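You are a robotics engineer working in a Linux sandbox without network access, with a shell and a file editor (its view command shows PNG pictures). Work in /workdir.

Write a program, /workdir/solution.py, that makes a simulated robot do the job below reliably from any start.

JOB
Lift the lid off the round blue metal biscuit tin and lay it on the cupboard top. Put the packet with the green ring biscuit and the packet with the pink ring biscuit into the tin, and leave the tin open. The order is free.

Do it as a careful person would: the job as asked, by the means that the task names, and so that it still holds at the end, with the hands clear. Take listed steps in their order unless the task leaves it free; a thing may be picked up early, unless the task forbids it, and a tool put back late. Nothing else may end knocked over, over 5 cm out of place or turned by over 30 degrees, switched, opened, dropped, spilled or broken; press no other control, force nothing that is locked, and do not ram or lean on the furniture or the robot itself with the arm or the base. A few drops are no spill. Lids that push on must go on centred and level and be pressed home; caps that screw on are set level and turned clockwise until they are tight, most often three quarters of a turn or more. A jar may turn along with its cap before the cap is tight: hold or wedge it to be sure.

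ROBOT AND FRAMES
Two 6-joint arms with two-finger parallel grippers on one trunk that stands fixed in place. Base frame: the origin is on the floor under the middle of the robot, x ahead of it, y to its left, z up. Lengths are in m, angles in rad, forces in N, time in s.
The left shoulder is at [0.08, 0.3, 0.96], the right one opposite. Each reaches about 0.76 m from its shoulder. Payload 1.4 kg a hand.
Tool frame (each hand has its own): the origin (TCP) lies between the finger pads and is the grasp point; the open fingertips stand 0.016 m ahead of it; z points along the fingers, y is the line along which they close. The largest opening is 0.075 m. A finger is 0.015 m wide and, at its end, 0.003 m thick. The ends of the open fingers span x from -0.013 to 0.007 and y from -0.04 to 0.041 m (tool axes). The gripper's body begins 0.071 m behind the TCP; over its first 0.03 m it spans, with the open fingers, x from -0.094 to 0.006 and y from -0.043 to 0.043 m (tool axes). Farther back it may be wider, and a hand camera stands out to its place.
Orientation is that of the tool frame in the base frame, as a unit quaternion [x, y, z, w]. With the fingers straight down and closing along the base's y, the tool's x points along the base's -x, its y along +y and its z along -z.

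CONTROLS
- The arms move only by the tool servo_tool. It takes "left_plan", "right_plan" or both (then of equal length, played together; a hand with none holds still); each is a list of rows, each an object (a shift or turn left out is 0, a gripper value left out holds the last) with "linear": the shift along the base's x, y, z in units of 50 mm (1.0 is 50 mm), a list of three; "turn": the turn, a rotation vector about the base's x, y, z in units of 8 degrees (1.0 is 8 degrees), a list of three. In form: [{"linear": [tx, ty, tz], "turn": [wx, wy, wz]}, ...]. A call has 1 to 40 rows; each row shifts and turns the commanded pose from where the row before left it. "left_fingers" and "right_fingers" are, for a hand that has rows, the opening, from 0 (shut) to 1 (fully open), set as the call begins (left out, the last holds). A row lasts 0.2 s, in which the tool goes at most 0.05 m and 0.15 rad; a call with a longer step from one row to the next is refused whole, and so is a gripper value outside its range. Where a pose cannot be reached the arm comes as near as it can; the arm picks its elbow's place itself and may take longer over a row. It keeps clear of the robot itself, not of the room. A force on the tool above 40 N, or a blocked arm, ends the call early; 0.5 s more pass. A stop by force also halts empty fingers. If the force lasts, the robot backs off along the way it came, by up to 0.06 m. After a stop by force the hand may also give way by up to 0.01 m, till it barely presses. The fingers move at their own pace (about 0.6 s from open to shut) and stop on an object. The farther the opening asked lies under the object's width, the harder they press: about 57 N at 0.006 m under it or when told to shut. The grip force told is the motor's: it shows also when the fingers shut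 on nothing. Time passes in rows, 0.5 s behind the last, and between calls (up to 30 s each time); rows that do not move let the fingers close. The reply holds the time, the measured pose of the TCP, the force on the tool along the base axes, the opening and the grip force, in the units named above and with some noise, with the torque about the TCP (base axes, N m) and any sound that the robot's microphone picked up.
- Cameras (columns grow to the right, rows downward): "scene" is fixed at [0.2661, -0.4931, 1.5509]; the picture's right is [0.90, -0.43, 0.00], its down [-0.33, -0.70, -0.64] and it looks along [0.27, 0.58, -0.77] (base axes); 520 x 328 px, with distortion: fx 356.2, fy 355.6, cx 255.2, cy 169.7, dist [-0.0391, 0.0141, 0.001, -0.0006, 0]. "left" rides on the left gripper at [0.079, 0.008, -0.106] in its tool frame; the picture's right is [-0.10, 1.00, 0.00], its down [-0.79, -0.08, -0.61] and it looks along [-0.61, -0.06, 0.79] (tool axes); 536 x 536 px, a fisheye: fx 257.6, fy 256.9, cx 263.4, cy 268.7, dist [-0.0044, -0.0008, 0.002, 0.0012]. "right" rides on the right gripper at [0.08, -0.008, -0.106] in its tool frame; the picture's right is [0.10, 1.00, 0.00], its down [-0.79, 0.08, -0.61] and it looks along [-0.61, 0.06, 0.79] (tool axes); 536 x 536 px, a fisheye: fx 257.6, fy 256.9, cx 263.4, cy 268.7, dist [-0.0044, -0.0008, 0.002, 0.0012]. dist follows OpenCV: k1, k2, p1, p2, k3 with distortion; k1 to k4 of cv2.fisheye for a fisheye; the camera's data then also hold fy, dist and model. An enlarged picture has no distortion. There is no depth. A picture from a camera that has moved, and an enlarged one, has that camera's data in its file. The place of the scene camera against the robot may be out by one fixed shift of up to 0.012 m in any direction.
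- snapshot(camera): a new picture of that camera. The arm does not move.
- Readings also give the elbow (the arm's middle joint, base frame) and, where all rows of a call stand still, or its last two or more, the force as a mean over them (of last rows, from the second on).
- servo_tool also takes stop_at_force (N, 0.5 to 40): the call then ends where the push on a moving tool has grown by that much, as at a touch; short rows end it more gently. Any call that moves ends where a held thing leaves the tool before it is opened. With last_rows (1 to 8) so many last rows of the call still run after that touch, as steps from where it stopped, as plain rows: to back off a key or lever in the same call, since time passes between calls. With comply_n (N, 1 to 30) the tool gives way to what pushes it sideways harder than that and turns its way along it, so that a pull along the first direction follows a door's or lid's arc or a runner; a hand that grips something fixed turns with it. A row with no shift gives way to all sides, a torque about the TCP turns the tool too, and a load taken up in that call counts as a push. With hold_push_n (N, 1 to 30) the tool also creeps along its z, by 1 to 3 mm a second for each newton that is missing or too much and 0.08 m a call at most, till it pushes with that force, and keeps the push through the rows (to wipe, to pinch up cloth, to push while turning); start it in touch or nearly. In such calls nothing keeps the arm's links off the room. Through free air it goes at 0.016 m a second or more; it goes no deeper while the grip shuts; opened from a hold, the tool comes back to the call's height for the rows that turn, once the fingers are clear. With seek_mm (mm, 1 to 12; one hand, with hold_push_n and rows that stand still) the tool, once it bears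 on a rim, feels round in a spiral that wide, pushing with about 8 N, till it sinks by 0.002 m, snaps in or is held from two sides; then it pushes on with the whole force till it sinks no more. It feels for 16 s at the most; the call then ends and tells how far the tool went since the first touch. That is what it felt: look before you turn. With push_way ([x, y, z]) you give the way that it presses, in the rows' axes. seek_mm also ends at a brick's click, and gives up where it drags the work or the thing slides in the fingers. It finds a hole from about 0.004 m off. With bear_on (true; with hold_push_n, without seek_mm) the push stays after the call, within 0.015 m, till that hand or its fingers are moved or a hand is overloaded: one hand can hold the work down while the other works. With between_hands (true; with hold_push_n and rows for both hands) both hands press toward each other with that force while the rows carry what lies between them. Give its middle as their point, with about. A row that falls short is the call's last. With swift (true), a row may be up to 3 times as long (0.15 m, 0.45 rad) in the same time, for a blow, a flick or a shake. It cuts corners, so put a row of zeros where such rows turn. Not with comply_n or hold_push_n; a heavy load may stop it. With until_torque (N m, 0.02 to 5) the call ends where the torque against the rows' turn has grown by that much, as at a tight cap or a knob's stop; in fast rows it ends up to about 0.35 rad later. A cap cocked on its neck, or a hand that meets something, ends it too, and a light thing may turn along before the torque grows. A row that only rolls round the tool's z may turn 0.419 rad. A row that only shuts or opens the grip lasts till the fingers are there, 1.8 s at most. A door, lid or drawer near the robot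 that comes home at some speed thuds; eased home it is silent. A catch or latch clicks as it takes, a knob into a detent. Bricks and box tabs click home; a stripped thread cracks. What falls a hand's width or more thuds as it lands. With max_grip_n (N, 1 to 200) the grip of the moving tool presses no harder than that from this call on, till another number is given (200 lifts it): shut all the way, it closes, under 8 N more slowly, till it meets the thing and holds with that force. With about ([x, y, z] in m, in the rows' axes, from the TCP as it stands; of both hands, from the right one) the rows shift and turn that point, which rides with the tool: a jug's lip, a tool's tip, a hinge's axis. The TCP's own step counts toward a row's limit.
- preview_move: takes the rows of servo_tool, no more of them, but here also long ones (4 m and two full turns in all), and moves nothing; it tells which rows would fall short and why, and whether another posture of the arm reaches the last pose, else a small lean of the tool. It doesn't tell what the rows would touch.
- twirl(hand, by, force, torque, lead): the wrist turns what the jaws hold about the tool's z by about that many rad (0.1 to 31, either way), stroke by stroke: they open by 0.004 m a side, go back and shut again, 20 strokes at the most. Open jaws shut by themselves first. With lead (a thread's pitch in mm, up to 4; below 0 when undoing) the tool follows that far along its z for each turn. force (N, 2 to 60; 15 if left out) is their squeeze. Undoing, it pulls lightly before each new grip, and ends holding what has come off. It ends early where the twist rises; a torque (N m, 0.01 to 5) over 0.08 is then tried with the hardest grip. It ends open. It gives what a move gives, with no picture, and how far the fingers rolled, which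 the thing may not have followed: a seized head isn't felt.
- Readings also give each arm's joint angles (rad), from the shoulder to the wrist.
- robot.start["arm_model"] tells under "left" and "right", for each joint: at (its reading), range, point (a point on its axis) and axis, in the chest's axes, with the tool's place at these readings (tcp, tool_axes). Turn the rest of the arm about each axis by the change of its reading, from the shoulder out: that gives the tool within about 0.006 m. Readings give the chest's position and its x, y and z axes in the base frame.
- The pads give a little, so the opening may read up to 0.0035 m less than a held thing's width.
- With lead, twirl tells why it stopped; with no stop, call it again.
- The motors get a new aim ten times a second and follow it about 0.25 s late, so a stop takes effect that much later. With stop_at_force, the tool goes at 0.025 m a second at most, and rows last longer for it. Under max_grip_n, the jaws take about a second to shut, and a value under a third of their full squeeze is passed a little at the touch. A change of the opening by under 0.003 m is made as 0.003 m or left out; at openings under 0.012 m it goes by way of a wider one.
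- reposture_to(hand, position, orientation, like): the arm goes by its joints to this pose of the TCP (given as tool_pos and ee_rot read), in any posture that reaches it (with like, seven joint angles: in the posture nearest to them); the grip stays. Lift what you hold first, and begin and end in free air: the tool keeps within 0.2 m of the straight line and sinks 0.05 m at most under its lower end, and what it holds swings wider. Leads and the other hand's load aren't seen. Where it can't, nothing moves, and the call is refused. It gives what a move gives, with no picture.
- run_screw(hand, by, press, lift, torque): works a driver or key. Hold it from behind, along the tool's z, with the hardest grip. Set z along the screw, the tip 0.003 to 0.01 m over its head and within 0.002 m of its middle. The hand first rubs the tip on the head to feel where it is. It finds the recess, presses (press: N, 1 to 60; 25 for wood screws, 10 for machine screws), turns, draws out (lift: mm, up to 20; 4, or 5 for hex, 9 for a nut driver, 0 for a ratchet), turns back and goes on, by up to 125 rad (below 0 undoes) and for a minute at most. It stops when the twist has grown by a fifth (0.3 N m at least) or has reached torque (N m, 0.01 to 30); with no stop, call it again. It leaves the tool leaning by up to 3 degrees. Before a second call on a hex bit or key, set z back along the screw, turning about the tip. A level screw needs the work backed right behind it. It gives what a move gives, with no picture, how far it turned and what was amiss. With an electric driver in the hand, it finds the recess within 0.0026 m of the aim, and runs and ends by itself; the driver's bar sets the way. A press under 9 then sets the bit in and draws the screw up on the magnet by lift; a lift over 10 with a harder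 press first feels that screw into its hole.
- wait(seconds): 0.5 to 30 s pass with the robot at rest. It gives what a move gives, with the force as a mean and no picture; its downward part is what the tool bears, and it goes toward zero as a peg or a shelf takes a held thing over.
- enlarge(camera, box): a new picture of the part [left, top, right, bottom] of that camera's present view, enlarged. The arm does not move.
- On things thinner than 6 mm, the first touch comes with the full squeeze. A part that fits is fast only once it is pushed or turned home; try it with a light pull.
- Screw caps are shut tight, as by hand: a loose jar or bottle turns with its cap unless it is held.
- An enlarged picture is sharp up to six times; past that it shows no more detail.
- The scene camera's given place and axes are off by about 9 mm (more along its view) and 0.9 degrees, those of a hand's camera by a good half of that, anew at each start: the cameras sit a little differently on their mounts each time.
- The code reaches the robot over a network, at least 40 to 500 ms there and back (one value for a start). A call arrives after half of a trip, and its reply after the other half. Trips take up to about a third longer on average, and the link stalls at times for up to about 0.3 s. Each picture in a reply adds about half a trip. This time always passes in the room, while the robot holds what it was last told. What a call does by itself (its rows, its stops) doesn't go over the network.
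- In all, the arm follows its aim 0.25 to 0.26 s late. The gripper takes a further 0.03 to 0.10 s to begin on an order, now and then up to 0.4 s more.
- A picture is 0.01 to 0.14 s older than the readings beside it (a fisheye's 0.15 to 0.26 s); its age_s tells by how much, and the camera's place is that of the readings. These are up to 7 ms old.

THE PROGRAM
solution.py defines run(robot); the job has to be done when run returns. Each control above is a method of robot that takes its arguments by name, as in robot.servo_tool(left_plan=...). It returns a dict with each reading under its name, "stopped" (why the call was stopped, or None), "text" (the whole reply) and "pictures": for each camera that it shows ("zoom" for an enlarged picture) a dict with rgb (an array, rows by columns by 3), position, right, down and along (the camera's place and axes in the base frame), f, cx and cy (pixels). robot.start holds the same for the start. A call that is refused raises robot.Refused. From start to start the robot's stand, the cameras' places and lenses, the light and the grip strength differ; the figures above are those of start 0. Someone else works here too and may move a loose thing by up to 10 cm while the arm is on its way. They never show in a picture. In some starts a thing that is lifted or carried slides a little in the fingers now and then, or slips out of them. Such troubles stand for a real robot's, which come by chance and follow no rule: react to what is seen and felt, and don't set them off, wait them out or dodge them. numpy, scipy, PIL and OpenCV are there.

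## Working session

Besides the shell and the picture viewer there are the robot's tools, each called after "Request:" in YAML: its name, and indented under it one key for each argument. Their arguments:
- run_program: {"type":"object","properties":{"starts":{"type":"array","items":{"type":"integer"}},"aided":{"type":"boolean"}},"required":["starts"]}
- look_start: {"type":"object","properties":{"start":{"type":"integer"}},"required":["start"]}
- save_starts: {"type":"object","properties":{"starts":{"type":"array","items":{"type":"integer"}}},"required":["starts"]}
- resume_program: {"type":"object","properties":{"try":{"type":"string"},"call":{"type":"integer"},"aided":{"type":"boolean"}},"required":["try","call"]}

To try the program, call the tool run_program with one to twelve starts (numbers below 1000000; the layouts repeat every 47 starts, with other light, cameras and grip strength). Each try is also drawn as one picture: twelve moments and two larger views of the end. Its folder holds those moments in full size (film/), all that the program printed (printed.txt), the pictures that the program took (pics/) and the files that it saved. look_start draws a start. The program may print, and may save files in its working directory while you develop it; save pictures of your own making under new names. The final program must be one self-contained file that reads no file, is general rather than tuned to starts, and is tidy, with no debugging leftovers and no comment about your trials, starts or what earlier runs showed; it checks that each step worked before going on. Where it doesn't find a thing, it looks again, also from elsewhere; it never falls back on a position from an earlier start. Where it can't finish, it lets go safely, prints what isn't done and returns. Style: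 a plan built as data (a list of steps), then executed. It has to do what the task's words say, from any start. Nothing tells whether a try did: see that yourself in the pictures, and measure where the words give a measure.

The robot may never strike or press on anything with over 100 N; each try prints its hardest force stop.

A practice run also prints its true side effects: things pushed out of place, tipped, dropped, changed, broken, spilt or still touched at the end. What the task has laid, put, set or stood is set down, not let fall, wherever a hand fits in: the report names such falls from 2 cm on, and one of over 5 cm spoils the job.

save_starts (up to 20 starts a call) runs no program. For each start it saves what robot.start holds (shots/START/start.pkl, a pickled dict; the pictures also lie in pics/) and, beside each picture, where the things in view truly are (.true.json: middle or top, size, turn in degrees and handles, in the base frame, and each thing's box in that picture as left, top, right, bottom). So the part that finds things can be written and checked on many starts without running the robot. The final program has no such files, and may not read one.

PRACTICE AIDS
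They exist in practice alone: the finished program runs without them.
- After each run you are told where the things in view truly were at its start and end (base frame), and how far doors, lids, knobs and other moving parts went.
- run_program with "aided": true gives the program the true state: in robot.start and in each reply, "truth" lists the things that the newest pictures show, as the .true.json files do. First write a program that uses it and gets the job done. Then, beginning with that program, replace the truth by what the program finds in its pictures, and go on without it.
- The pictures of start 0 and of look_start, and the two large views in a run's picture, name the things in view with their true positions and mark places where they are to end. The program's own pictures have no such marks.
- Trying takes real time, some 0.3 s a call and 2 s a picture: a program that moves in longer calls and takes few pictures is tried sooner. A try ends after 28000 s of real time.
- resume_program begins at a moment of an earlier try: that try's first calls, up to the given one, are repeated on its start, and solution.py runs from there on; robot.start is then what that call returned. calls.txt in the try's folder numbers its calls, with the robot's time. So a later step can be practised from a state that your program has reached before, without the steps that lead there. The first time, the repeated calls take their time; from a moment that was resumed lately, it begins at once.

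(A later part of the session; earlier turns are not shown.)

```bash
cd /workdir && cat build.sh && wc -l src/*.py && cat src/a_head.py src/b_see.py
```

```text
#!/bin/bash
cd /workdir; cat src/*.py > clean.py
if [ "$1" = clean ]; then cp clean.py solution.py; else cat clean.py devtail.py $1 > solution.py; fi
python3 -c "import solution" && wc -l solution.py
   83 src/a_head.py
  264 src/b_see.py
  268 src/d_arm.py
  479 src/e_job.py
 1094 total
"""Open the biscuit tin, lay its lid on the cupboard top and put the two ring biscuit packets in.

The hand cameras find everything. Each is first calibrated on its own fingertips; the outline of the tin then
gives the height of the cupboard top and the true tilt of the hand. PLAN, at the end, lists the steps.
"""
from collections import namedtuple

import cv2
import numpy as np
from scipy.ndimage import map_coordinates
from scipy.optimize import least_squares
from scipy.spatial.transform import Rotation

UP = np.array([0.0, 0.0, 1.0])

# Sizes of the things, in m.
TIN_RADIUS, TIN_HEIGHT = 0.097, 0.0845
LID_RADIUS, LID_HEIGHT, LID_SEAT = 0.0995, 0.015, 0.071
KNOB_HEIGHT = 0.029
RING_RADIUS, RING_HEIGHT = 0.019, 0.008
PACKET_RADIUS, PACKET_HEIGHT = 0.040, 0.017

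# The arm, in m and rad.
SHOULDER_OUT, UPPER_ARM, FOREARM, WRIST_LINK = 0.020, 0.264, 0.2522, 0.0739
KNUCKLE_TO_TOOL = np.array([0.044, 0.0, 0.1667])
EASY_STRETCH, LONGEST_STRETCH = 0.498, 0.510
JOINT_FRICTION = np.array([0.002, 0.009, 0.0055, 0.006])
DROOP_LEVER, WRIST_GIVE = 0.29, 0.035

# The gripper, in m and in the tool's axes.
OPENING, KNOB_OPENING, HOOK_OPENING = 0.075, 0.055, 0.02
FINGERTIP = np.array([0.004, 0.0012, 0.015])
FINGER_SECTIONS = ((0.016, -0.008, 0.005, 0.003), (0.0, -0.016, 0.008, 0.007), (-0.016, -0.032, 0.008, 0.012),
                   (-0.032, -0.058, 0.008, 0.018), (-0.040, -0.092, 0.009, 0.021), (-0.056, -0.096, 0.009, 0.022))
CAMERA_MIDDLE, CAMERA_RADIUS = np.array([0.087, 0.0, -0.117]), 0.018

# Heights of the grasp point over the cupboard top, in m, and the hand's flattest lean in the tin, in degrees.
GRASP_HEIGHT, RELEASE_HEIGHT = 0.0175, 0.029
KNOB_GRASP_HEIGHT, LID_CARRY_HEIGHT = 0.0315, 0.1475
FLATTEST_IN_TIN = 55.5

# Peak speeds, in m/s, and the time of one row of a move, in s.
TRAVEL, CARRY, APPROACH, CREEP = 0.18, 0.12, 0.06, 0.025
ROW_TIME = 0.2


class Trouble(Exception):
    """An attempt at a step did not work."""


def unit(v):
    return v / np.linalg.norm(v, axis=-1, keepdims=True)


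def turn(rotation_vector):
    return Rotation.from_rotvec(rotation_vector).as_matrix()


def turn_between(start, end):
    return Rotation.from_matrix(end @ start.T).as_rotvec()


def flat(v):
    return v * [1.0, 1.0, 0.0]


def gap(a, b):
    """Distance as seen from above."""
    return np.linalg.norm(flat(a - b), axis=-1)


def circle(radius, angles, height=0.0):
    return np.c_[radius * np.cos(angles), radius * np.sin(angles), np.full(len(angles), height)]


def around(count):
    return np.linspace(-np.pi, np.pi, count, endpoint=False)


def grid(xs, ys, zs):
    return np.stack(np.meshgrid(xs, ys, zs, indexing="ij"), axis=-1).reshape(-1, 3)


# ---------------------------------------------------------------- pictures

class View:
    """A picture of a hand's fisheye camera, with its geometry and its colours."""

    def __init__(self, picture):
        self.position, self.axes = camera_pose(picture)
        self.focal = np.array([picture["f"], picture["fy"]])
        self.centre = np.array([picture["cx"], picture["cy"]])
        self.lens = np.r_[np.array(picture["dist"])[::-1], 1.0]
        self.rgb = cv2.GaussianBlur(np.asarray(picture["rgb"], np.float32), (0, 0), 0.8)
        grey = self.rgb.mean(axis=2)
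        rows, columns = np.indices(grey.shape)
        self.inside = np.hypot(columns - self.centre[0], rows - self.centre[1]) < 1.1 * picture["f"]
        self.free = self.inside.copy()
        log = np.log(self.rgb + 4.0)
        red, blue = log[..., 0] - log[..., 1], log[..., 2] - log[..., 1]
        brown = self.inside & (red - blue > 0.42) & (grey > 35)
        if not brown.any():
            brown = self.inside
        # Colours are reckoned from the wood's, which takes out the light and the camera's cast.
        self.red = red - np.median(red[brown])
        self.blue = blue - np.median(blue[brown])
        self.light = grey / np.median(grey[brown])
        self.paint = self.inside & (self.blue - self.red > 0.78) & (self.light > 0.12)
        self.wood = self.inside & (np.hypot(self.red, self.blue) < 0.15)
        self.shows = set()

    def rays(self, pixels):
        xy = (np.reshape(pixels, (-1, 2)) - self.centre) / self.focal
        bent = np.linalg.norm(xy, axis=1) + 1e-9
        angle = bent
        for _ in range(4):
            angle = bent / np.polyval(self.lens, angle ** 2)
        return np.c_[xy * (np.sin(angle) / bent)[:, None], np.cos(angle)] @ self.axes.T

    def pixels(self, points):
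        v = (np.reshape(points, (-1, 3)) - self.position) @ self.axes
        off = np.hypot(v[:, 0], v[:, 1]) + 1e-9
        angle = np.minimum(np.arctan2(off, v[:, 2]), 1.6)
        return v[:, :2] * (angle * np.polyval(self.lens, angle ** 2) / off)[:, None] * self.focal + self.centre

    def on_level(self, pixels, height):
        rays = self.rays(pixels)
        return self.position + rays * ((height - self.position[2]) / np.minimum(rays[:, 2], -1e-3))[:, None]

    def cover(self, points):
        """Take what a convex body with these corners hides out of the free part of the picture."""
        mask = np.zeros(self.free.shape, np.uint8)
        cv2.fillConvexPoly(mask, cv2.convexHull(np.int32(np.round(self.pixels(points)))), 1)
        self.free &= cv2.dilate(mask, np.ones((7, 7))) == 0


def camera_pose(picture):
    axes = np.array([picture["right"], picture["down"], picture["along"]], float).T
    return np.array(picture["position"], float), Rotation.from_matrix(axes).as_matrix()


def sample(image, pixels):
    return map_coordinates(np.float32(image), [pixels[..., 1], pixels[..., 0]], order=1)


def blobs(mask, least):
    """Pixels (column, row) of each connected patch of the mask, largest first."""
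    count, labels, stats, _ = cv2.connectedComponentsWithStats(np.uint8(mask))
    order = sorted(range(1, count), key=lambda i: -stats[i, cv2.CC_STAT_AREA])
    return [np.argwhere(labels == i)[:, ::-1] for i in order if stats[i, cv2.CC_STAT_AREA] >= least]


def find_fingertip(view, tip, root):
    """The pixel of the fingertip that is expected at the given point, or None if it does not stand out."""
    tip, root = view.pixels([tip, root])
    left, top = np.round(tip).astype(int) - 40
    patch = view.rgb[top:top + 100, left:left + 80].max(axis=2)
    dark = patch < (np.percentile(patch, 4) + np.median(patch)) / 2
    for finger in blobs(dark, 100):
        length = finger @ unit(tip - root)
        depth = length.max() - length
        if finger[:, 1].max() == len(patch) - 1 and 30 < np.sum(depth < 10) < 130:
            return np.average(finger, axis=0, weights=np.clip(4.0 - depth, 0.0, 2.0)) + [left, top]
    return None


# A round blue body: its radii at the foot and at the top, its height, and whether one sees into it.
Drum = namedtuple("Drum", "foot top height hollow")
SHUT_TIN = Drum(TIN_RADIUS, LID_RADIUS, LID_SEAT + LID_HEIGHT, False)
OPEN_TIN = Drum(TIN_RADIUS, TIN_RADIUS, TIN_HEIGHT, True)
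LID = Drum(LID_RADIUS + 0.001, LID_RADIUS, LID_HEIGHT, False)
# A drum found in a picture: support is the share of its seen outline that lies on edges.
Fit = namedtuple("Fit", "drum foot tilt support seen")


def painted(drum, feet, eye, rays):
    """For each place of the drum's foot and each ray, whether the ray meets blue paint."""
    slope = rays[:, :2] / np.minimum(rays[:, 2:], -1e-3)
    start = eye - feet
    square, mixed = np.sum(slope ** 2, axis=1), start[:, :2] @ slope.T
    rest = np.sum(start[:, :2] ** 2, axis=1)[:, None] - drum.top ** 2
    bottom, top = -start[:, 2:], np.minimum(drum.height - start[:, 2:], 0.0)

    def within(z):
        return (square * z + 2 * mixed) * z + rest < 0

    met = within(np.clip(-mixed / square, bottom, top))
    return met & ~within(top) if drum.hollow else met


def outline(drum, eye):
    """Points on the drum's visible edges and the edges' directions, in the drum's own frame."""
    facing = np.arctan2(eye[1], eye[0])
    half = np.arccos(min(1.0, drum.foot / np.hypot(eye[0], eye[1])))
    angles = around(120)
    near = angles[np.abs(angles) < half - 0.05] + facing
    far = np.abs(angles) > half
    rim = angles[far | drum.hollow if eye[2] > drum.height else ~far] + facing
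    points = [circle(drum.foot, near), circle(drum.top, rim, drum.height)]
    ways = [circle(1.0, near + np.pi / 2), circle(1.0, rim + np.pi / 2)]
    for height in np.arange(0.006, drum.height - 0.02, 0.005) if half > 0 else ():
        points.append(circle(drum.foot, facing + np.array([-half, half]), height))
        ways.append([UP, UP])
    return np.vstack(points), np.vstack(ways)


def find_edges(view, at, across, reach):
    """The strongest edge within reach across each pixel, whether it is in free sight and whether it is distinct."""
    steps = np.arange(-reach, reach + 0.1, 0.25)
    lines = at[:, None] + steps[:, None] * across[:, None]
    change = sum((sample(layer, lines + across[:, None]) - sample(layer, lines - across[:, None])) ** 2
                 for layer in (view.blue - view.red, 0.7 * np.log(view.light + 0.1)))
    best = np.argmax(change * (1 - 0.6 * (steps / reach) ** 2), axis=1)
    edges = at + steps[best, None] * across
    # The edge itself lies where the colour is halfway between those of its two sides.
    short = edges[:, None] + np.arange(-3.0, 3.1, 0.5)[:, None] * across[:, None]
    colours = np.stack([sample(view.rgb[..., k], short) for k in range(3)], axis=-1)
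    colours -= colours[:, :1]
    share = np.sum(colours * colours[:, -1:], axis=2) / (np.sum(colours[:, -1:] ** 2, axis=2) + 1.0)
    edges += np.clip(6.5 * (0.5 - share.mean(axis=1)), -1.5, 1.5)[:, None] * across
    return edges, sample(view.free, lines).min(axis=1) > 0.5, change.max(axis=1) > 0.08 ** 2


def fit_drum(view, drum, foot, tilt=np.zeros(3), trust=5.0):
    """Draw the drum's outline onto the picture's edges, starting from the given place and tilt."""
    def lie(state):
        return turn(np.r_[state[3:], 0.0])

    def place(points, state):
        return view.pixels(points @ lie(state).T + state[:3])

    def misfit(state, points, edges, across):
        off = np.sum((place(points, state) - edges) * across, axis=1)
        # The trust in the given tilt and height is spread over many small terms, which the loss does not discount.
        return np.r_[off, np.tile(trust * np.r_[state[3:] - tilt[:2], 2.5 * (state[2] - foot[2])], 16)]

    state = np.r_[foot, tilt[:2]]
    for reach in (16, 10, 5, 3):
        points, ways = outline(drum, (view.position - state[:3]) @ lie(state))
        at = place(points, state)
        across = unit(place(points + 1e-3 * ways, state) - at + 1e-12)[:, ::-1] * [1, -1]
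        edges, seen, distinct = find_edges(view, at, across, reach)
        good = seen & distinct
        if good.sum() < 25:
            return Fit(drum, foot, tilt, 0.0, seen.mean())
        result = least_squares(misfit, state, args=(points[good], edges[good], across[good]),
                               loss="soft_l1" if reach > 5 else "cauchy", x_scale=0.01)
        state = result.x
    support = np.sum(np.abs(result.fun[:good.sum()]) < 1.5) / seen.sum()
    return Fit(drum, state[:3], np.r_[state[3:], 0.0], support, seen.mean())


def find_drum(view, patch, drums, heights):
    """That of the drums which best explains the blue patch, standing at about one of the heights."""
    pace = max(2, int(np.sqrt(len(patch) / 250)))
    spots = np.argwhere(view.free[::pace, ::pace])[:, ::-1] * pace
    spots = spots[np.all((spots > patch.min(axis=0) - 40) & (spots < patch.max(axis=0) + 40), axis=1)]
    worth = np.where(view.paint[spots[:, 1], spots[:, 0]], 1.0, -1.0)
    rays, span = view.rays(spots), np.arange(-0.14, 0.141, 0.01)
    tried = []
    for drum in drums:
        feet = np.vstack([flat(view.on_level(patch.mean(axis=0), z + drum.height / 2)) + grid(span, span, [z])
                          for z in heights])
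        feet = feet[np.argmax(painted(drum, feet, view.position, rays) @ worth)]
        feet = feet + grid(*[np.arange(-0.015, 0.016, 0.005)] * 3)
        cover = painted(drum, feet, view.position, rays) @ worth
        fit = fit_drum(view, drum, feet[np.argmax(cover)])
        tried.append((fit.support + cover.max() / np.sum(worth > 0), fit))
    return max(tried, key=lambda t: t[0])[1]


def follow_drum(view, drum, foot, trust=5.0):
    """The best fit of a drum that is expected at about this place."""
    across = unit(np.cross(UP, foot - view.position))
    fits = [fit_drum(view, drum, foot + aside * across, trust=trust) for aside in (0.0, -0.01, 0.01, -0.02, 0.02)]
    return max(fits, key=lambda fit: fit.support * min(fit.seen, 0.5))


def find_loose_lid(view, tin):
    """The lid, wherever it lies or leans on the tin, found from the hole that its knob makes in the paint; or None."""
    fits = []
    holes = [hole for hole in blobs(~view.paint, 40) if np.ptp(hole, axis=0).max() ** 2 < 2.5 * len(hole) < 4000]
    for hole in holes[:2]:
        for height in np.arange(KNOB_HEIGHT, TIN_HEIGHT + KNOB_HEIGHT, 0.008):
            knob = view.on_level(hole.mean(axis=0), tin[2] + height)[0]
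            slope = np.arcsin((height - KNOB_HEIGHT) / LID_RADIUS) * (gap(knob, tin) > TIN_RADIUS)
            tilt = slope * unit(np.cross(UP, knob - tin))
            fits.append(fit_drum(view, LID, knob - turn(tilt) @ (KNOB_HEIGHT * UP), tilt))
    return max((fit for fit in fits if fit.support > 0.6 and fit.seen > 0.7), key=lambda fit: fit.support, default=None)


def ring_pixels(view, colour):
    """The pixels that have the colour of these biscuits."""
    red, blue = view.red, view.blue
    mask = {"pink": (red > -0.10) & (blue > 0.18) & (blue < 0.45) & (blue + red > 0.18),
            "green": (red > -0.55) & (red < -0.26) & (blue > 0.0) & (blue + red < -0.09),
            "yellow": (red > -0.05) & (blue < -0.20)}[colour]
    mask &= view.inside & (view.light > 0.25) & (cv2.dilate(np.uint8(view.paint), np.ones((7, 7))) == 0)
    return np.argwhere(cv2.medianBlur(np.uint8(mask), 3))[:, ::-1]


def pixels_near(view, pixels, point, radius):
    """Those of the pixels that show something within the radius of the point, and the area that they cover there."""
    sight = point - view.position
    close = pixels[np.linalg.norm(np.cross(view.rays(pixels), sight), axis=1) < radius]
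    return close, len(close) * (sight @ sight) / view.focal.prod()


def roughness(view, points):
    """How sharply the brightness changes where the picture shows the points."""
    slope = np.hypot(*np.gradient(np.log(cv2.GaussianBlur(view.light, (0, 0), 1.2) + 0.05)))
    return np.percentile(sample(slope, view.pixels(points)), 90)


def in_sight(view, tin, points):
    """For low points on the tin's floor or around the tin, whether neither its wall nor the hand hides them."""
    to_rim = np.minimum((tin[2] + TIN_HEIGHT - points[:, 2:]) / (view.position[2] - points[:, 2:]), 1.0)
    off = np.array([gap(points + share * to_rim * (view.position - points), tin) for share in np.linspace(-0.1, 1.0, 8)])
    past_wall = (off.max(axis=0) < TIN_RADIUS - 0.003) | (off.min(axis=0) > TIN_RADIUS + 0.005)
    return past_wall & (off[0] < 0.4) & (sample(view.free, view.pixels(points)) > 0.5)


def find_ring(view, colour, tin):
    """The spot under the biscuit of that colour, in the tin or on the wood around it, or None."""
    pixels, level = ring_pixels(view, colour), tin[2] + RING_HEIGHT
    pixels = pixels[in_sight(view, tin, view.on_level(pixels, level))]
    if len(pixels) < 10:
        return None
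    middle = max(view.on_level(pixels[::1 + len(pixels) // 150], level),
                 key=lambda point: pixels_near(view, pixels, point, RING_RADIUS)[1])
    for _ in range(2):
        close, area = pixels_near(view, pixels, middle, 1.4 * RING_RADIUS)
        if len(close) < 10 or area < 1.5e-4:
            return None
        shape = cv2.moments(cv2.convexHull(np.int32(close)))
        if shape["m00"] < 10:
            return None
        middle = view.on_level([shape["m10"] / shape["m00"], shape["m01"] / shape["m00"]], level)[0]
    spot = middle - RING_HEIGHT * UP
    if pixels_near(view, pixels, middle, 2.2 * RING_RADIUS)[1] > 1.4 * area:
        return None
    if gap(spot, tin) < TIN_RADIUS:
        return spot
    whole = in_sight(view, tin, middle + circle(0.8 * RING_RADIUS, around(16))).all()
    on_wood = sample(view.wood, view.pixels(spot + circle(0.045, around(24)))).mean() > 0.3
    return spot if whole and on_wood else None
```

```bash
cd /workdir && cat src/d_arm.py
```

```text
# ---------------------------------------------------------------- arms

Pose = namedtuple("Pose", "position axes")


def shifted(pose, by):
    return Pose(pose.position + by, pose.axes)


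def lean_of(pose):
    return np.degrees(np.arccos(-pose.axes[2, 2]))


def difference(start, end):
    """The shift and the turn from one pose to another."""
    return np.r_[end.position - start.position, turn_between(start.axes, end.axes)]


def stepped(pose, step):
    return Pose(pose.position + step[:3], turn(step[3:]) @ pose.axes)


def hand_boxes(width):
    """One half of the hand (y >= 0) as boxes: lowest corner, highest corner and rounding."""
    boxes = [((-0.094, 0.0, -0.088), (0.006, 0.043, -0.056), 0.0),
             ((-0.044, 0.0, -0.24), (-0.044, 0.0, -0.09), 0.029),
             ((-0.02, 0.0, -0.124), (0.08, 0.013, -0.112), 0.0),
             (CAMERA_MIDDLE, CAMERA_MIDDLE + [0.0, 0.015, 0.0], CAMERA_RADIUS)]
    for outer, inner in zip(FINGER_SECTIONS, FINGER_SECTIONS[1:]):
        boxes.append((((outer[1] + inner[1]) / 2, width / 2, inner[0]), (inner[2], width / 2 + inner[3], outer[0]), 0.0))
    return [np.array(part) for part in zip(*boxes)]


def clearance(pose, width, obstacles, table):
    """The least room between the hand and the obstacle points, or between its camera and the table."""
    points = (obstacles - pose.position) @ pose.axes
    points[:, 1] = np.abs(points[:, 1])
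    low, high, rounding = hand_boxes(width)
    low[low[:, 1] == 0.0, 1] = -1.0
    beyond = np.maximum(low[:, None] - points, points - high[:, None])
    room = np.linalg.norm(np.maximum(beyond, 0.0), axis=2) + np.minimum(beyond.max(axis=2), 0.0) - rounding[:, None]
    return min(room.min(), (pose.position + pose.axes @ CAMERA_MIDDLE)[2] - CAMERA_RADIUS - table)


class Arm:
    """One arm with its camera. Its poses are true ones: the readings, corrected by the tilt seen in pictures."""

    def __init__(self, robot, name, readings):
        self.robot, self.name, self.readings = robot, name, readings
        self.side = 1.0 if name == "left" else -1.0
        self.base = flat(np.array(robot.start["arm_model"][name]["point"][0])) + robot.start["chest position"]
        self.home = self.aim = self.read()
        self.tilt, self.sag, self.drag = np.zeros(3), np.zeros(6), np.zeros(4)
        self.given_mount = self.mount = self.seat(robot.start["pictures"][name])
        self.out = self.calibrated = False

    def read(self):
        return Pose(np.array(self.readings[self.name + "_tool_pos"]),
                    Rotation.from_quat(self.readings[self.name + "_ee_rot"]).as_matrix())

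    @property
    def width(self):
        return self.readings[self.name + "_grip_width"]

    @property
    def pose(self):
        return self.tilted(self.read(), 1.0)

    def frame(self, point):
        """The ways out from the shoulder toward the point, to the left of that and up, as rows."""
        out = unit(flat(point - self.base))
        return np.array([out, [-out[1], out[0], 0.0], UP])

    def tilted(self, pose, sign):
        """From a pose as it reads to the true one (sign 1), or back (sign -1)."""
        axes = turn(sign * self.tilt @ self.frame(pose.position)) @ pose.axes
        return Pose(pose.position + DROOP_LEVER * (axes - pose.axes)[2, 2] * UP, axes)

    def posture(self, pose):
        """For a pose as it reads: the arm's stretch, its first four joint angles and how each moves the tool."""
        knuckle = pose.position - pose.axes @ KNUCKLE_TO_TOOL
        out, side, _ = self.frame(knuckle)
        lean = np.arctan2(pose.axes[:, 2] @ out, -pose.axes[2, 2])
        wrist = knuckle + WRIST_LINK * (UP * np.cos(lean) - out * np.sin(lean))
        shoulder = self.base + SHOULDER_OUT * out
        stretch = np.linalg.norm(wrist - shoulder)
        bend = np.arccos(np.clip((stretch ** 2 - UPPER_ARM ** 2 - FOREARM ** 2) / (2 * UPPER_ARM * FOREARM), -1, 1))
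        lift = (np.arctan2((wrist - shoulder) @ out, (wrist - shoulder)[2])
                - np.arctan2(FOREARM * np.sin(bend), UPPER_ARM + FOREARM * np.cos(bend)))
        elbow = shoulder + UPPER_ARM * (out * np.sin(lift) + UP * np.cos(lift))
        hinges = np.array([UP, side, side, side])
        motions = np.c_[np.cross(hinges, pose.position - [self.base, shoulder, elbow, wrist]), hinges]
        return stretch, np.array([np.arctan2(out[1], out[0]), lift, bend, -lean - lift - bend]), motions

    def leaning(self, point, lean, heading=0.0, roll=0.0):
        """The pose at the point with the fingers leaning out from straight down; angles in degrees."""
        lean, heading, roll = np.radians([lean, heading, roll])
        local = turn(heading * UP) @ turn([0.0, -lean, 0.0]) @ turn(roll * UP) @ np.diag([-1.0, 1.0, -1.0])
        return Pose(point, self.frame(point).T @ local)

    def reaches(self, pose):
        """The arm is only stretched to the full where the hand leans far already."""
        return self.posture(self.tilted(pose, -1.0))[0] <= np.interp(lean_of(pose), (48, 55), (EASY_STRETCH, LONGEST_STRETCH))

    def least_lean(self, point, lean, heading=0.0, roll=0.0):
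        """The least lean, from the given one on, at which the arm reaches the point; 80 where there is none."""
        while lean < 80 and not self.reaches(self.leaning(point, lean, heading, roll)):
            lean += 0.5
        return lean

    def over(self, point, lean, heading=0.0, roll=0.0):
        return self.leaning(point, self.least_lean(point, lean, heading, roll), heading, roll)

    def play(self, rows, width=None, **options):
        if width is not None:
            options[self.name + "_fingers"] = width / OPENING
        reply = self.robot.servo_tool(**{self.name + "_plan": rows}, **options)
        self.readings.update(reply)
        if reply["stopped"]:
            self.aim, self.sag = self.read(), np.zeros(6)
            raise Trouble(reply["stopped"])

    def timed(self, stops, speed):
        """One pose a row along the stops, eased at both ends.

        With the elbow nearly straight the hand strays from the readings in quick moves, so it goes slowly there.
        """
        def at(share):
            leg = min(int(share), len(stops) - 2)
            return stepped(stops[leg], (share - leg) * difference(stops[leg], stops[leg + 1]))

        shares = np.linspace(0, len(stops) - 1, 12 * len(stops) - 11)
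        poses = [at(share) for share in shares]
        steps = np.array([difference(start, end) for start, end in zip(poses, poses[1:])])
        straightness = [1.0 / max(self.posture(pose)[1][2], 0.3) for pose in poses]
        times = np.cumsum(np.max([np.linalg.norm(steps[:, :3], axis=1) / speed + 1e-6,
                                  0.3 * np.linalg.norm(steps[:, 3:], axis=1) / speed,
                                  1.5 * np.abs(np.diff(straightness))], axis=0))
        part = np.linspace(0.0, 1.0, int(np.clip(np.ceil(1.5 * times[-1] / ROW_TIME), 2, 39)) + 1)[1:]
        return [at(share) for share in np.interp(part ** 2 * (3 - 2 * part) * times[-1], np.r_[0.0, times], shares)]

    def move(self, *poses, speed=TRAVEL, width=None):
        """Go smoothly through the poses, leading the command by the joints' friction and sag."""
        stops = [self.read()] + [self.tilted(pose, -1.0) for pose in poses]
        rows, before = [], self.posture(stops[0])[1]
        for pose in self.timed(stops, speed):
            _, angles, motions = self.posture(pose)
            self.drag, before = np.clip(self.drag + (angles - before) / 0.002, -1.0, 1.0), angles
            step = difference(self.aim, stepped(pose, (JOINT_FRICTION * self.drag) @ motions + self.sag))
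            step /= max(1.0, np.linalg.norm(step[:3]) / 0.048, np.linalg.norm(step[3:]) / 0.145)
            self.aim = stepped(self.aim, step)
            rows.append({"linear": (step[:3] / 0.05).tolist(), "turn": (np.degrees(step[3:]) / 8.0).tolist()})
        self.play(rows + [{}], width)
        missing = difference(self.read(), stops[-1])
        most = np.repeat([0.02, 0.08], 3)
        self.sag = np.clip(self.sag + missing * (1.0 if speed <= APPROACH else 0.5), -most, most)
        return np.linalg.norm(missing[:3])

    def descend(self, *poses, above=0.002, below=0.002):
        """Come down through the poses and ease into the last one, to within so much above or below it."""
        if self.move(*poses[:-1], shifted(poses[-1], 0.008 * UP), speed=APPROACH) < 0.025:
            for slack in (0.0, 0.002, 0.004, 0.006):
                self.move(poses[-1], speed=CREEP)
                if -below - slack < self.pose.position[2] - poses[-1].position[2] < above + slack:
                    return
        raise Trouble("the hand does not get all the way down")

    def set_down(self, *poses):
        self.descend(*poses, above=0.006, below=np.inf)

    def brace(self):
        """Lead the wrist by as much as it gives under the lid's weight."""
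        self.sag = self.sag - WRIST_GIVE * self.posture(self.read())[2][3]

    def pull(self, pose):
        """Go to the pose against a load that ends with the move."""
        unloaded = self.sag
        if self.move(pose, speed=APPROACH) > 0.004:
            self.move(pose, speed=CREEP)
        self.sag = unloaded

    def rest(self, seconds):
        self.readings.update(self.robot.wait(seconds=seconds))

    def grip(self, width, force=200):
        self.play([{}], width, max_grip_n=force)

    def finger_corners(self, side):
        return np.vstack([grid([back, front], side * (self.width / 2 + np.array([0.0, thick])), [z])
                          for z, back, front, thick in FINGER_SECTIONS])

    def seat(self, picture):
        """The camera's pose in the tool's frame, by the picture's data and the last readings."""
        (position, axes), tool = camera_pose(picture), self.read()
        return Pose((position - tool.position) @ tool.axes, tool.axes.T @ axes)

    def aim_view(self, view):
        position, axes = self.pose
        view.position, view.axes = position + axes @ self.mount.position, axes @ self.mount.axes

    def view(self):
        """A new picture, taken with the arm at rest, in which the hand's own parts are masked."""
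        def snapshot():
            return self.robot.snapshot(camera=self.name)["pictures"][self.name]

        picture = snapshot()
        still_moving = np.linalg.norm(self.seat(picture).position - self.given_mount.position) > 0.0015
        if still_moving:
            self.rest(1.0)
            picture = snapshot()
        view = View(picture)
        self.aim_view(view)
        body = grid([-0.094, 0.006], [-0.05, 0.05], [-0.056, -0.2])
        for corners in (self.finger_corners(1), self.finger_corners(-1), body):
            view.cover(corners @ self.pose.axes.T + self.pose.position)
        return view

    def level(self, view, tilt):
        """Correct the hand's pose, and the view's, by the tilt that an upright thing has in the view."""
        self.tilt = self.tilt - self.frame(self.pose.position) @ tilt
        self.aim_view(view)

    def calibrate(self):
        """Find the camera's true seat from where it shows the open fingertips."""
        view, (position, axes) = self.view(), self.pose
        tips = [position + axes @ ((FINGERTIP + [0.0, self.width / 2, 0.0]) * [1, side, 1]) for side in (1, -1)]
        found = [find_fingertip(view, tip, tip + axes @ [0.0, 0.005 * side, -0.03]) for tip, side in zip(tips, (1, -1))]
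        if any(pixel is None for pixel in found):
            return False

        def misfit(change):
            self.mount = Pose(self.given_mount.position + change[:3], self.given_mount.axes @ turn(change[3] * UP))
            self.aim_view(view)
            return (view.pixels(tips) - found).ravel()

        change = least_squares(misfit, np.zeros(4), x_scale=0.01).x
        likely = np.linalg.norm(change[:3]) < 0.025 and abs(change[3]) < 0.04
        misfit(change * likely)
        return likely

    def ready_pose(self, lean):
        return self.leaning(self.home.position + [0.02, 0.0, 0.14], lean)

    def wake(self):
        """Raise the hand from its rest, and calibrate its camera the first time."""
        if not self.out:
            self.out = True
            self.move(shifted(self.ready_pose(10), -0.04 * UP), self.ready_pose(40), width=OPENING)
        for lean in (60, 75, 45):
            if not self.calibrated:
                self.move(self.ready_pose(lean), width=OPENING)
                self.calibrated = self.calibrate()
        if not self.calibrated:
            raise Trouble("the %s camera does not show the fingertips" % self.name)

    def rise(self, height):
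        """Go straight up to at least this height, leaning further if the reach needs it."""
        position, axes = self.pose
        if position[2] < height - 0.01:
            target = Pose(flat(position) + height * UP, axes)
            self.move(target if self.reaches(target) else self.over(target.position, lean_of(target)), speed=CARRY)

    def park(self):
        if self.out:
            self.move(self.ready_pose(10))
            self.out = False
```

```bash
cd /workdir && cat src/e_job.py
```

```text
# ---------------------------------------------------------------- what is where

class Job:
    """The two arms and what has been seen so far. Places are those of the things' feet."""

    def __init__(self, robot):
        readings = dict(robot.start)
        self.arms = [Arm(robot, name, readings) for name in ("left", "right")]
        self.tin = self.tin_home = self.lid = self.lid_spot = None
        self.shut, self.lid_is_loose = True, False
        self.rings = {}
        self.held = self.taken_at = None

    @property
    def table(self):
        return self.tin[2]

    def in_tin(self, spot):
        return gap(spot, self.tin) < TIN_RADIUS

    def use(self, arm):
        """Work with this arm from now on; the other one makes way."""
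        if arm is not self.arm:
            self.withdraw()
            self.arm = arm
        arm.wake()
        return arm

    def get_clear(self):
        if self.arm.out and self.tin is not None:
            self.arm.rise(self.table + 0.15)

    def withdraw(self):
        self.get_clear()
        self.arm.park()

    def picture(self):
        view = self.arm.view()
        if self.held:
            view.cover(self.arm.pose.position + 0.045 * unit(grid([-1, 0, 1], [-1, 0, 1], [-1.0, 0.01, 1.0])))
        return view

    def look(self):
        """Take a picture and note the tin, the lid and the packets in it; None if the tin is not made out."""
        view = self.picture()
        heights = np.arange(0.66, 0.92, 0.02) if self.tin is None else np.array([self.table])
        fits = [find_drum(view, patch, (SHUT_TIN, OPEN_TIN, LID), heights)
                for patch in blobs(view.paint & view.free, 600)[:3]]
        if not self.shut:
            # From straight above, the open tin shows hardly any paint.
            fits.append(follow_drum(view, OPEN_TIN, self.tin))
        fits = [fit for fit in fits if fit.support > 0.7 and fit.seen > 0.55
                and np.linalg.norm(fit.tilt) < 0.2 and np.abs(fit.foot[2] - heights).min() < 0.04]
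        tin = next((fit for fit in fits if fit.drum != LID), None)
        lid = next((fit for fit in fits if fit.drum == LID), None)
        if tin is None:
            return None
        lid_pixel = view.pixels(lid.foot) if lid else None
        self.note_tin(view, tin)
        self.note_rings(view)
        if lid:
            self.lid = view.on_level(lid_pixel, self.table)[0]
            view.shows.add("lid")
        return view

    def look_closely(self):
        """From close by the tin is cut off, so it is only sought near its last place, if it is in view at all."""
        for _ in range(2):
            view = self.picture()
            tin = follow_drum(view, SHUT_TIN if self.shut else OPEN_TIN, self.tin, trust=100.0)
            in_view = tin.seen > 0.4
            found = in_view and tin.support > 0.62
            if found and np.linalg.norm(tin.tilt) < 0.025 and abs(tin.foot[2] - self.table) < 0.007:
                self.note_tin(view, tin)
            if not in_view or (found and np.linalg.norm(tin.foot - self.tin) < 0.02):
                self.note_rings(view)
                return view
            self.arm.rest(1.0)
        raise Trouble("the tin is not where it was")

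    def note_tin(self, view, fit):
        """The tin stands upright, so its tilt in the picture is the hand's. What lies in the tin goes with it."""
        seen_at = (fit.foot - view.position) @ view.axes
        self.arm.level(view, fit.tilt)
        foot = view.position + view.axes @ seen_at
        self.rings = {colour: spot + (foot - self.tin) * self.in_tin(spot) for colour, spot in self.rings.items()}
        self.tin, self.shut = foot, fit.drum == SHUT_TIN
        if self.tin_home is None:
            self.tin_home = foot

    def note_rings(self, view):
        for colour in ("pink", "green", "yellow"):
            spot = None if colour == self.held else find_ring(view, colour, self.tin)
            if spot is not None and not (self.shut and self.in_tin(spot)):
                self.rings[colour] = spot
                view.shows.add(colour)

    def lookout(self, point, back, up, lean, roll=0.0):
        """A pose of the hand so far short of the point and above it; rolled, the hand goes to one side."""
        aside = 0.07 * np.sin(np.radians(roll))
        return self.arm.over(point + [-back, aside, up] @ self.arm.frame(point), lean, roll=roll)

    def before(self, point):
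        """The low pose from which a tin or a lid at the point is seen whole."""
        return self.lookout(point, 0.135, 0.18, 42)

    def search(self, what, found, *first):
        """Look from one place after another, with both hands if they are free, till found(view) holds."""
        def lookouts():
            yield from first
            for arm in [self.arm] + [arm for arm in self.arms if arm is not self.arm and not self.held]:
                self.use(arm)
                for across in (0.2, 0.05):
                    yield arm.over(np.array([0.53, across * arm.side, 1.06]), 30)
                if self.tin is not None and not self.held:
                    yield self.lookout(self.tin, 0.095, 0.235, 38, 90.0 * arm.side)

        for pose in lookouts():
            self.arm.move(pose, speed=CARRY if self.held else TRAVEL)
            view = self.look()
            if view and found(view):
                return view
        raise Trouble("%s is not to be seen" % what)

    def find_packet(self, colour, *first):
        self.search("the %s packet" % colour, lambda view: colour in view.shows, *first)
        return self.rings[colour]

    def obstacles(self, but=None):
        points = [self.tin + circle(TIN_RADIUS, around(90), height) for height in (0.02, 0.04, 0.06, TIN_HEIGHT)]
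        if self.lid is not None:
            points += [self.lid + circle(radius, around(40), LID_HEIGHT) for radius in (0.04, 0.07, LID_RADIUS)]
            points.append(self.lid + circle(0.01, around(6), KNOB_HEIGHT + 0.005))
        for colour, spot in self.rings.items():
            if colour != but:
                points += [flat(spot) + circle(radius, around(12), self.table + PACKET_HEIGHT) for radius in (0.01, 0.022)]
        return np.vstack(points)

    def check_hold(self, view=None):
        """The opening tells whether the knob is in the fingers, and a picture whether a packet is."""
        if not (0.012 < self.arm.width < 0.027 if self.held == "lid" else self.shows_held_packet(view)):
            self.let_go(KNOB_OPENING)
            raise Trouble("the fingers are empty")

    def shows_held_packet(self, view):
        arm = self.arm
        view, (position, axes) = view or arm.view(), arm.pose
        if pixels_near(view, ring_pixels(view, self.held), position + 0.008 * axes[:, 2], 0.03)[1] > 1.2e-4:
            return True
        # A biscuit's shaded side has little colour, but it stands out against the plain wall.
        arm.move(arm.over(flat(position) + (self.table + 0.17) * UP, 58), speed=CARRY)
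        between = grid([0.0], np.linspace(-0.011, 0.011, 12), np.linspace(-0.025, 0.025, 20))
        return roughness(arm.view(), arm.pose.position + between @ arm.pose.axes.T) > 0.03

    def let_go(self, width):
        self.held = None
        self.arm.grip(width)


# ---------------------------------------------------------------- the lid

def roomiest_spot(job, view):
    """The place on the bare wood, within the arm's reach, that leaves the lid most room; None if there is none."""
    pace = 0.005
    xs, ys = np.arange(-0.3, 0.3, pace), np.arange(-0.7, 0.7, pace)
    points = flat(job.tin_home) + grid(xs, ys, [job.table])
    wood = cv2.medianBlur(np.uint8(view.free & view.wood), 5)
    bare = (sample(wood, view.pixels(points)) > 0.5).reshape(len(xs), len(ys))
    room = cv2.distanceTransform(np.uint8(np.pad(bare, 1)), cv2.DIST_L2, 5)[1:-1, 1:-1].ravel() * pace - LID_RADIUS
    # The cupboard's front is wooden too; abreast of the tin the wood is sure to be its top.
    astray = np.abs(points[:, 0] - job.tin_home[0])
    worth = np.minimum(room, 0.08) - 0.1 * gap(points, job.tin) - 0.3 * astray
    for index in np.argsort(-worth):
        if room[index] > 0.02 and astray[index] < 0.12 and job.arm.least_lean(points[index] + 0.05 * UP, 40) <= 50:
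            return points[index]
    return None


def knob_poses(arm, lid, tilt=np.zeros(3)):
    """The hand at the knob of a lid that lies so, and the hand as it holds that lid level."""
    point = lid + turn(tilt) @ ([-0.005, 0.0, KNOB_GRASP_HEIGHT] @ arm.frame(lid))
    level = arm.leaning(point, arm.least_lean(point + 0.025 * UP, 45))
    if not arm.reaches(level):
        raise Trouble("the knob is out of reach")
    return Pose(point, turn(tilt) @ level.axes), level


def hover_over_knob(arm, lid, tilt=np.zeros(3)):
    point = knob_poses(arm, lid, tilt)[0].position + turn(tilt) @ (0.04 * UP)
    arm.move(Pose(point, turn(tilt) @ arm.over(point, 45).axes), speed=CARRY, width=KNOB_OPENING)


def approach_seated_lid(job):
    """Find the shut tin and room for its lid, and come close over the knob; returns how the lid lies."""
    def shows_room(view):
        job.lid_spot = roomiest_spot(job, view)
        return job.shut and job.lid_spot is not None

    job.search("the shut tin, with room for its lid,", shows_room)
    arm, expected = job.arm, job.tin
    job.search("the tin", bool, job.before(expected))
    if job.arm is not arm or gap(job.tin, expected) > 0.03:
        raise Trouble("the tin is not where it was")
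    hover_over_knob(arm, job.tin + LID_SEAT * UP)
    job.look_closely()
    return job.tin + LID_SEAT * UP, np.zeros(3)


def approach_loose_lid(job):
    """Seek the lid between the tin and its spot, and come close over the knob; returns how the lid lies."""
    def seen_from_before(place):
        arm.move(job.before(flat(place) + job.table * UP), width=OPENING)
        return find_loose_lid(arm.view(), job.tin)

    arm = job.use(min(job.arms, key=lambda arm: gap(arm.base, job.lid_spot)))
    for place in ((job.tin + job.lid_spot) / 2, job.tin, job.lid_spot):
        lid = seen_from_before(place)
        lid = lid and seen_from_before(lid.foot)
        if lid:
            hover_over_knob(arm, lid.foot, lid.tilt)
            return lid.foot, lid.tilt
    raise Trouble("the lid is not to be seen")


def take_lid(job, thing):
    """Grip the lid by its knob and lift it clear of the tin."""
    lid, tilt = approach_loose_lid(job) if job.lid_is_loose else approach_seated_lid(job)
    arm = job.arm
    grasp, level = knob_poses(arm, lid, tilt)
    arm.descend(shifted(grasp, turn(tilt) @ (0.025 * UP)), grasp)
    arm.grip(0.0)
    job.held, job.taken_at, job.lid = thing, level, None
    job.check_hold()
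    job.lid_is_loose = True
    arm.brace()
    lifted = arm.over(flat(grasp.position) + (job.table + LID_CARRY_HEIGHT) * UP, lean_of(level))
    for _ in range(3):
        arm.move(lifted, speed=CREEP)
        job.check_hold()
        if arm.pose.position[2] > lifted.position[2] - 0.01:
            return
    job.let_go(KNOB_OPENING)
    raise Trouble("the lid does not come off")


def lay_lid(job, thing):
    """Carry the lid to its spot, let it down there and see that it lies beside the open tin."""
    arm, level_lean = job.arm, lean_of(job.taken_at)
    spot = flat(job.lid_spot) + job.table * UP
    knob = spot + KNOB_GRASP_HEIGHT * UP
    lean = min(level_lean, 50)
    arm.move(arm.over(flat(knob) + arm.pose.position[2] * UP, level_lean), speed=CARRY)
    job.check_hold()
    dip = LID_RADIUS * np.sin(np.radians(level_lean - lean))
    arm.move(arm.over(knob + (dip + 0.012) * UP, lean), speed=APPROACH)
    # In a light grip the lid can swivel till it lies flat.
    arm.grip(0.0, force=10)
    arm.set_down(arm.over(knob, lean))
    job.let_go(KNOB_OPENING)
    arm.rise(job.table + 0.1)
    job.search("the lid", lambda view: thing in view.shows, job.before(spot))


# ---------------------------------------------------------------- the packets

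Grasp = namedtuple("Grasp", "pose lean heading room")


def plan_grasp(job, arm, colour):
    """The way of taking the packet that leaves the hand most room, by preference straight from the shoulder."""
    spot, obstacles, grasps = job.rings[colour], job.obstacles(but=colour), []
    for heading in range(-75, 76, 15):
        ahead = circle(0.005, np.radians([heading]))[0] @ arm.frame(spot)
        point = flat(spot) - ahead + (job.table + GRASP_HEIGHT) * UP
        lean = arm.least_lean(point + 0.02 * UP, 38, heading)
        pose = arm.leaning(point, lean, heading)
        grasps.append(Grasp(pose, lean, heading, clearance(pose, OPENING, obstacles, job.table)))
    return max(grasps, key=lambda grasp: min(grasp.room, 0.01) - 4e-5 * abs(grasp.heading))


def packing_pose(arm, tin, side=0.0, height=RELEASE_HEIGHT):
    """The hand over the tin's floor, where the near wall nests between its fingers and its camera."""
    return arm.over(tin + [-0.006, 0.02 * side, height] @ arm.frame(tin), 40)


def excess_lean(arm, tin):
    """Above zero, the arm only reaches the tin's floor with the hand too flat to get in."""
    return lean_of(packing_pose(arm, tin)) - FLATTEST_IN_TIN


def best_arm(job, colour):
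    def worth(arm):
        awkward = np.clip(excess_lean(arm, job.tin) + 2, 0, 10)
        return min(plan_grasp(job, arm, colour).room, 0.005) - 0.001 * awkward + 0.0015 * (arm is job.arm)

    return max(job.arms, key=worth)


def hook_pose(arm, tin, way, room):
    """The fingertips just inside the tin, with so much room to its rim on the side that the way points to."""
    rim = tin + circle(TIN_RADIUS, around(120), TIN_HEIGHT)
    poses = [arm.over(tin + off * way + (TIN_HEIGHT - 0.012) * UP, 42) for off in np.arange(0.08, 0.045, -0.002)]
    return max(poses, key=lambda pose: min(clearance(pose, HOOK_OPENING, rim, tin[2]), room))


def draw_tin(job):
    """Hook the fingers over the tin's rim and slide it into this arm's reach, close to where it first stood."""
    goal = flat(job.tin_home) + job.table * UP
    while excess_lean(job.arm, goal) > -3:
        goal = goal - 0.003 * job.arm.frame(goal)[0]

    def awkwardness(arm):
        way = unit(flat(goal - job.tin))
        return way @ arm.frame(job.tin)[0] + 0.03 * max(lean_of(hook_pose(arm, job.tin, way, 0.0)) - 60, 0)

    job.use(min(job.arms, key=lambda arm: awkwardness(arm) - 0.2 * (arm is job.arm)))
    for near_enough in (0.0, 0.015, 0.025):
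        job.search("the tin", bool, job.before(job.tin))
        if gap(job.tin, goal) <= near_enough:
            return
        arm, way = job.arm, unit(flat(goal - job.tin))
        hook, drawn = hook_pose(arm, job.tin, way, 0.006), hook_pose(arm, goal, way, -0.002)
        arm.move(arm.over(hook.position + 0.055 * UP, lean_of(hook)), speed=CARRY, width=HOOK_OPENING)
        arm.move(hook, speed=APPROACH)
        arm.pull(drawn)
        arm.move(shifted(drawn, 0.03 * UP - 0.008 * way), speed=APPROACH)
        job.get_clear()


def sight_packet(job, colour):
    """See the packet together with the tin."""
    if colour not in job.rings:
        return job.find_packet(colour)
    return job.find_packet(colour, job.lookout((job.rings[colour] + job.tin) / 2, 0.09, 0.18, 36))


def choose_arm(job, colour):
    """Bring up the arm that is to take the packet, and the tin within its reach."""
    arm = best_arm(job, colour)
    if arm is not job.arm:
        job.use(arm)
        sight_packet(job, colour)
    if excess_lean(job.arm, job.tin) > 0:
        draw_tin(job)
        job.use(arm)
        sight_packet(job, colour)
    if excess_lean(job.arm, job.tin) > 0:
        raise Trouble("the tin is out of reach")


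def take_packet(job, colour):
    """Close the fingers gently on the packet and lift it."""
    put_back(job)
    if job.in_tin(sight_packet(job, colour)):
        return
    choose_arm(job, colour)
    arm, expected = job.arm, job.rings[colour]
    grasp = plan_grasp(job, arm, colour)
    if grasp.room < -0.01:
        raise Trouble("the hand has no room at the packet")
    arm.move(*[arm.over(grasp.pose.position + rise * UP, grasp.lean, grasp.heading) for rise in (0.12, 0.055)],
             speed=CARRY, width=OPENING)
    if colour not in job.look_closely().shows or gap(job.rings[colour], expected) > 0.025:
        raise Trouble("the packet is not where it was")
    grasp = plan_grasp(job, arm, colour)
    arm.descend(shifted(grasp.pose, 0.02 * UP), grasp.pose)
    arm.grip(0.032, force=6)
    job.held, job.taken_at = colour, grasp.pose
    del job.rings[colour]
    arm.move(arm.over(grasp.pose.position + 0.11 * UP, grasp.lean, grasp.heading), speed=CARRY)
    job.check_hold()


def put_in_tin(job, colour):
    """Let the packet down onto the free side of the tin's floor and see that it lies there."""
    arm = job.arm
    job.check_hold(job.search("the tin", bool, job.before(job.tin)))
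    if excess_lean(arm, job.tin) > 2:
        put_back(job)
        raise Trouble("the tin is out of reach")
    packed = [other for other, spot in job.rings.items() if job.in_tin(spot)]
    side = -np.copysign(1.0, (job.rings[packed[0]] - job.tin) @ arm.frame(job.tin)[1]) if packed else -arm.side
    arm.move(packing_pose(arm, job.tin, side, 0.13), speed=CARRY)
    job.check_hold(job.look_closely())
    way = [packing_pose(arm, job.tin, side, height) for height in (0.13, 0.1, 0.06, RELEASE_HEIGHT)]
    arm.set_down(*way[1:])
    job.let_go(0.068)
    arm.move(*way[-2::-1], speed=APPROACH)
    # What lay in the tin before has to be seen there anew.
    for other in packed:
        del job.rings[other]
    job.search("a packet", lambda view: {colour, *packed} <= set(job.rings), job.lookout(job.tin, 0.1, 0.26, 40))


def put_back(job):
    """Set what the hand holds down on the cupboard top: a packet where it was taken, the lid on its spot."""
    if job.held:
        arm, pose = job.arm, job.taken_at
        if job.held == "lid":
            pose = arm.over(flat(job.lid_spot) + (job.table + KNOB_GRASP_HEIGHT) * UP, 48)
        job.get_clear()
        arm.move(arm.over(flat(pose.position) + (job.table + 0.15) * UP, lean_of(pose)), speed=CARRY)
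        arm.set_down(shifted(pose, 0.06 * UP), shifted(pose, 0.006 * UP))
        job.let_go(OPENING)
        arm.move(shifted(pose, 0.04 * UP), speed=APPROACH)
        job.get_clear()


# ---------------------------------------------------------------- the plan

def is_held(job, thing):
    return job.held == thing


def is_placed(job, thing):
    """Whether the thing was last seen where it is to end: the lid clear of all else, a packet in the tin."""
    if thing != "lid":
        return thing in job.rings and job.in_tin(job.rings[thing])
    return (not job.shut and job.lid is not None and gap(job.lid, job.tin) > TIN_RADIUS + LID_RADIUS - 0.01
            and all(gap(job.lid, spot) > LID_RADIUS + 0.01 for spot in job.rings.values()))


def is_taken(job, thing):
    return is_held(job, thing) or is_placed(job, thing)


def can_be_taken(job, thing):
    return job.held is None if thing == "lid" else not job.shut


Step = namedtuple("Step", "name thing ready act done")
PLAN = [
    Step("lift the lid off the tin", "lid", can_be_taken, take_lid, is_taken),
    Step("lay the lid on the cupboard top", "lid", is_held, lay_lid, is_placed),
    Step("pick up the pink packet", "pink", can_be_taken, take_packet, is_taken),
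    Step("put the pink packet into the tin", "pink", is_held, put_in_tin, is_placed),
    Step("pick up the green packet", "green", can_be_taken, take_packet, is_taken),
    Step("put the green packet into the tin", "green", is_held, put_in_tin, is_placed),
]
ATTEMPTS = 5


def undone(job):
    return [step for step in PLAN if not step.done(job, step.thing)]


def recover(job):
    """After a failed attempt, get clear of the things and see whether the hand still holds what it took."""
    job.get_clear()
    if job.held:
        job.check_hold()


def run(robot):
    job = Job(robot)

    def attempt(name, act, *arguments):
        try:
            act(job, *arguments)
            return True
        except (Trouble, robot.Refused) as trouble:
            print("Could not %s: %s" % (name, trouble))
            return False

    attempts_left = dict.fromkeys(PLAN, ATTEMPTS)
    while True:
        step = next((step for step in undone(job) if attempts_left[step] and step.ready(job, step.thing)), None)
        if step is None:
            break
        attempts_left[step] -= 1
        if not attempt(step.name, step.act, step.thing):
            attempt("keep hold and get clear", recover)
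    if not attempt("set down what the hand holds", put_back):
        attempt("let go", Job.let_go, OPENING)
    attempt("draw the hand back", Job.withdraw)
    for step in undone(job):
        print("Not done:", step.name)
```

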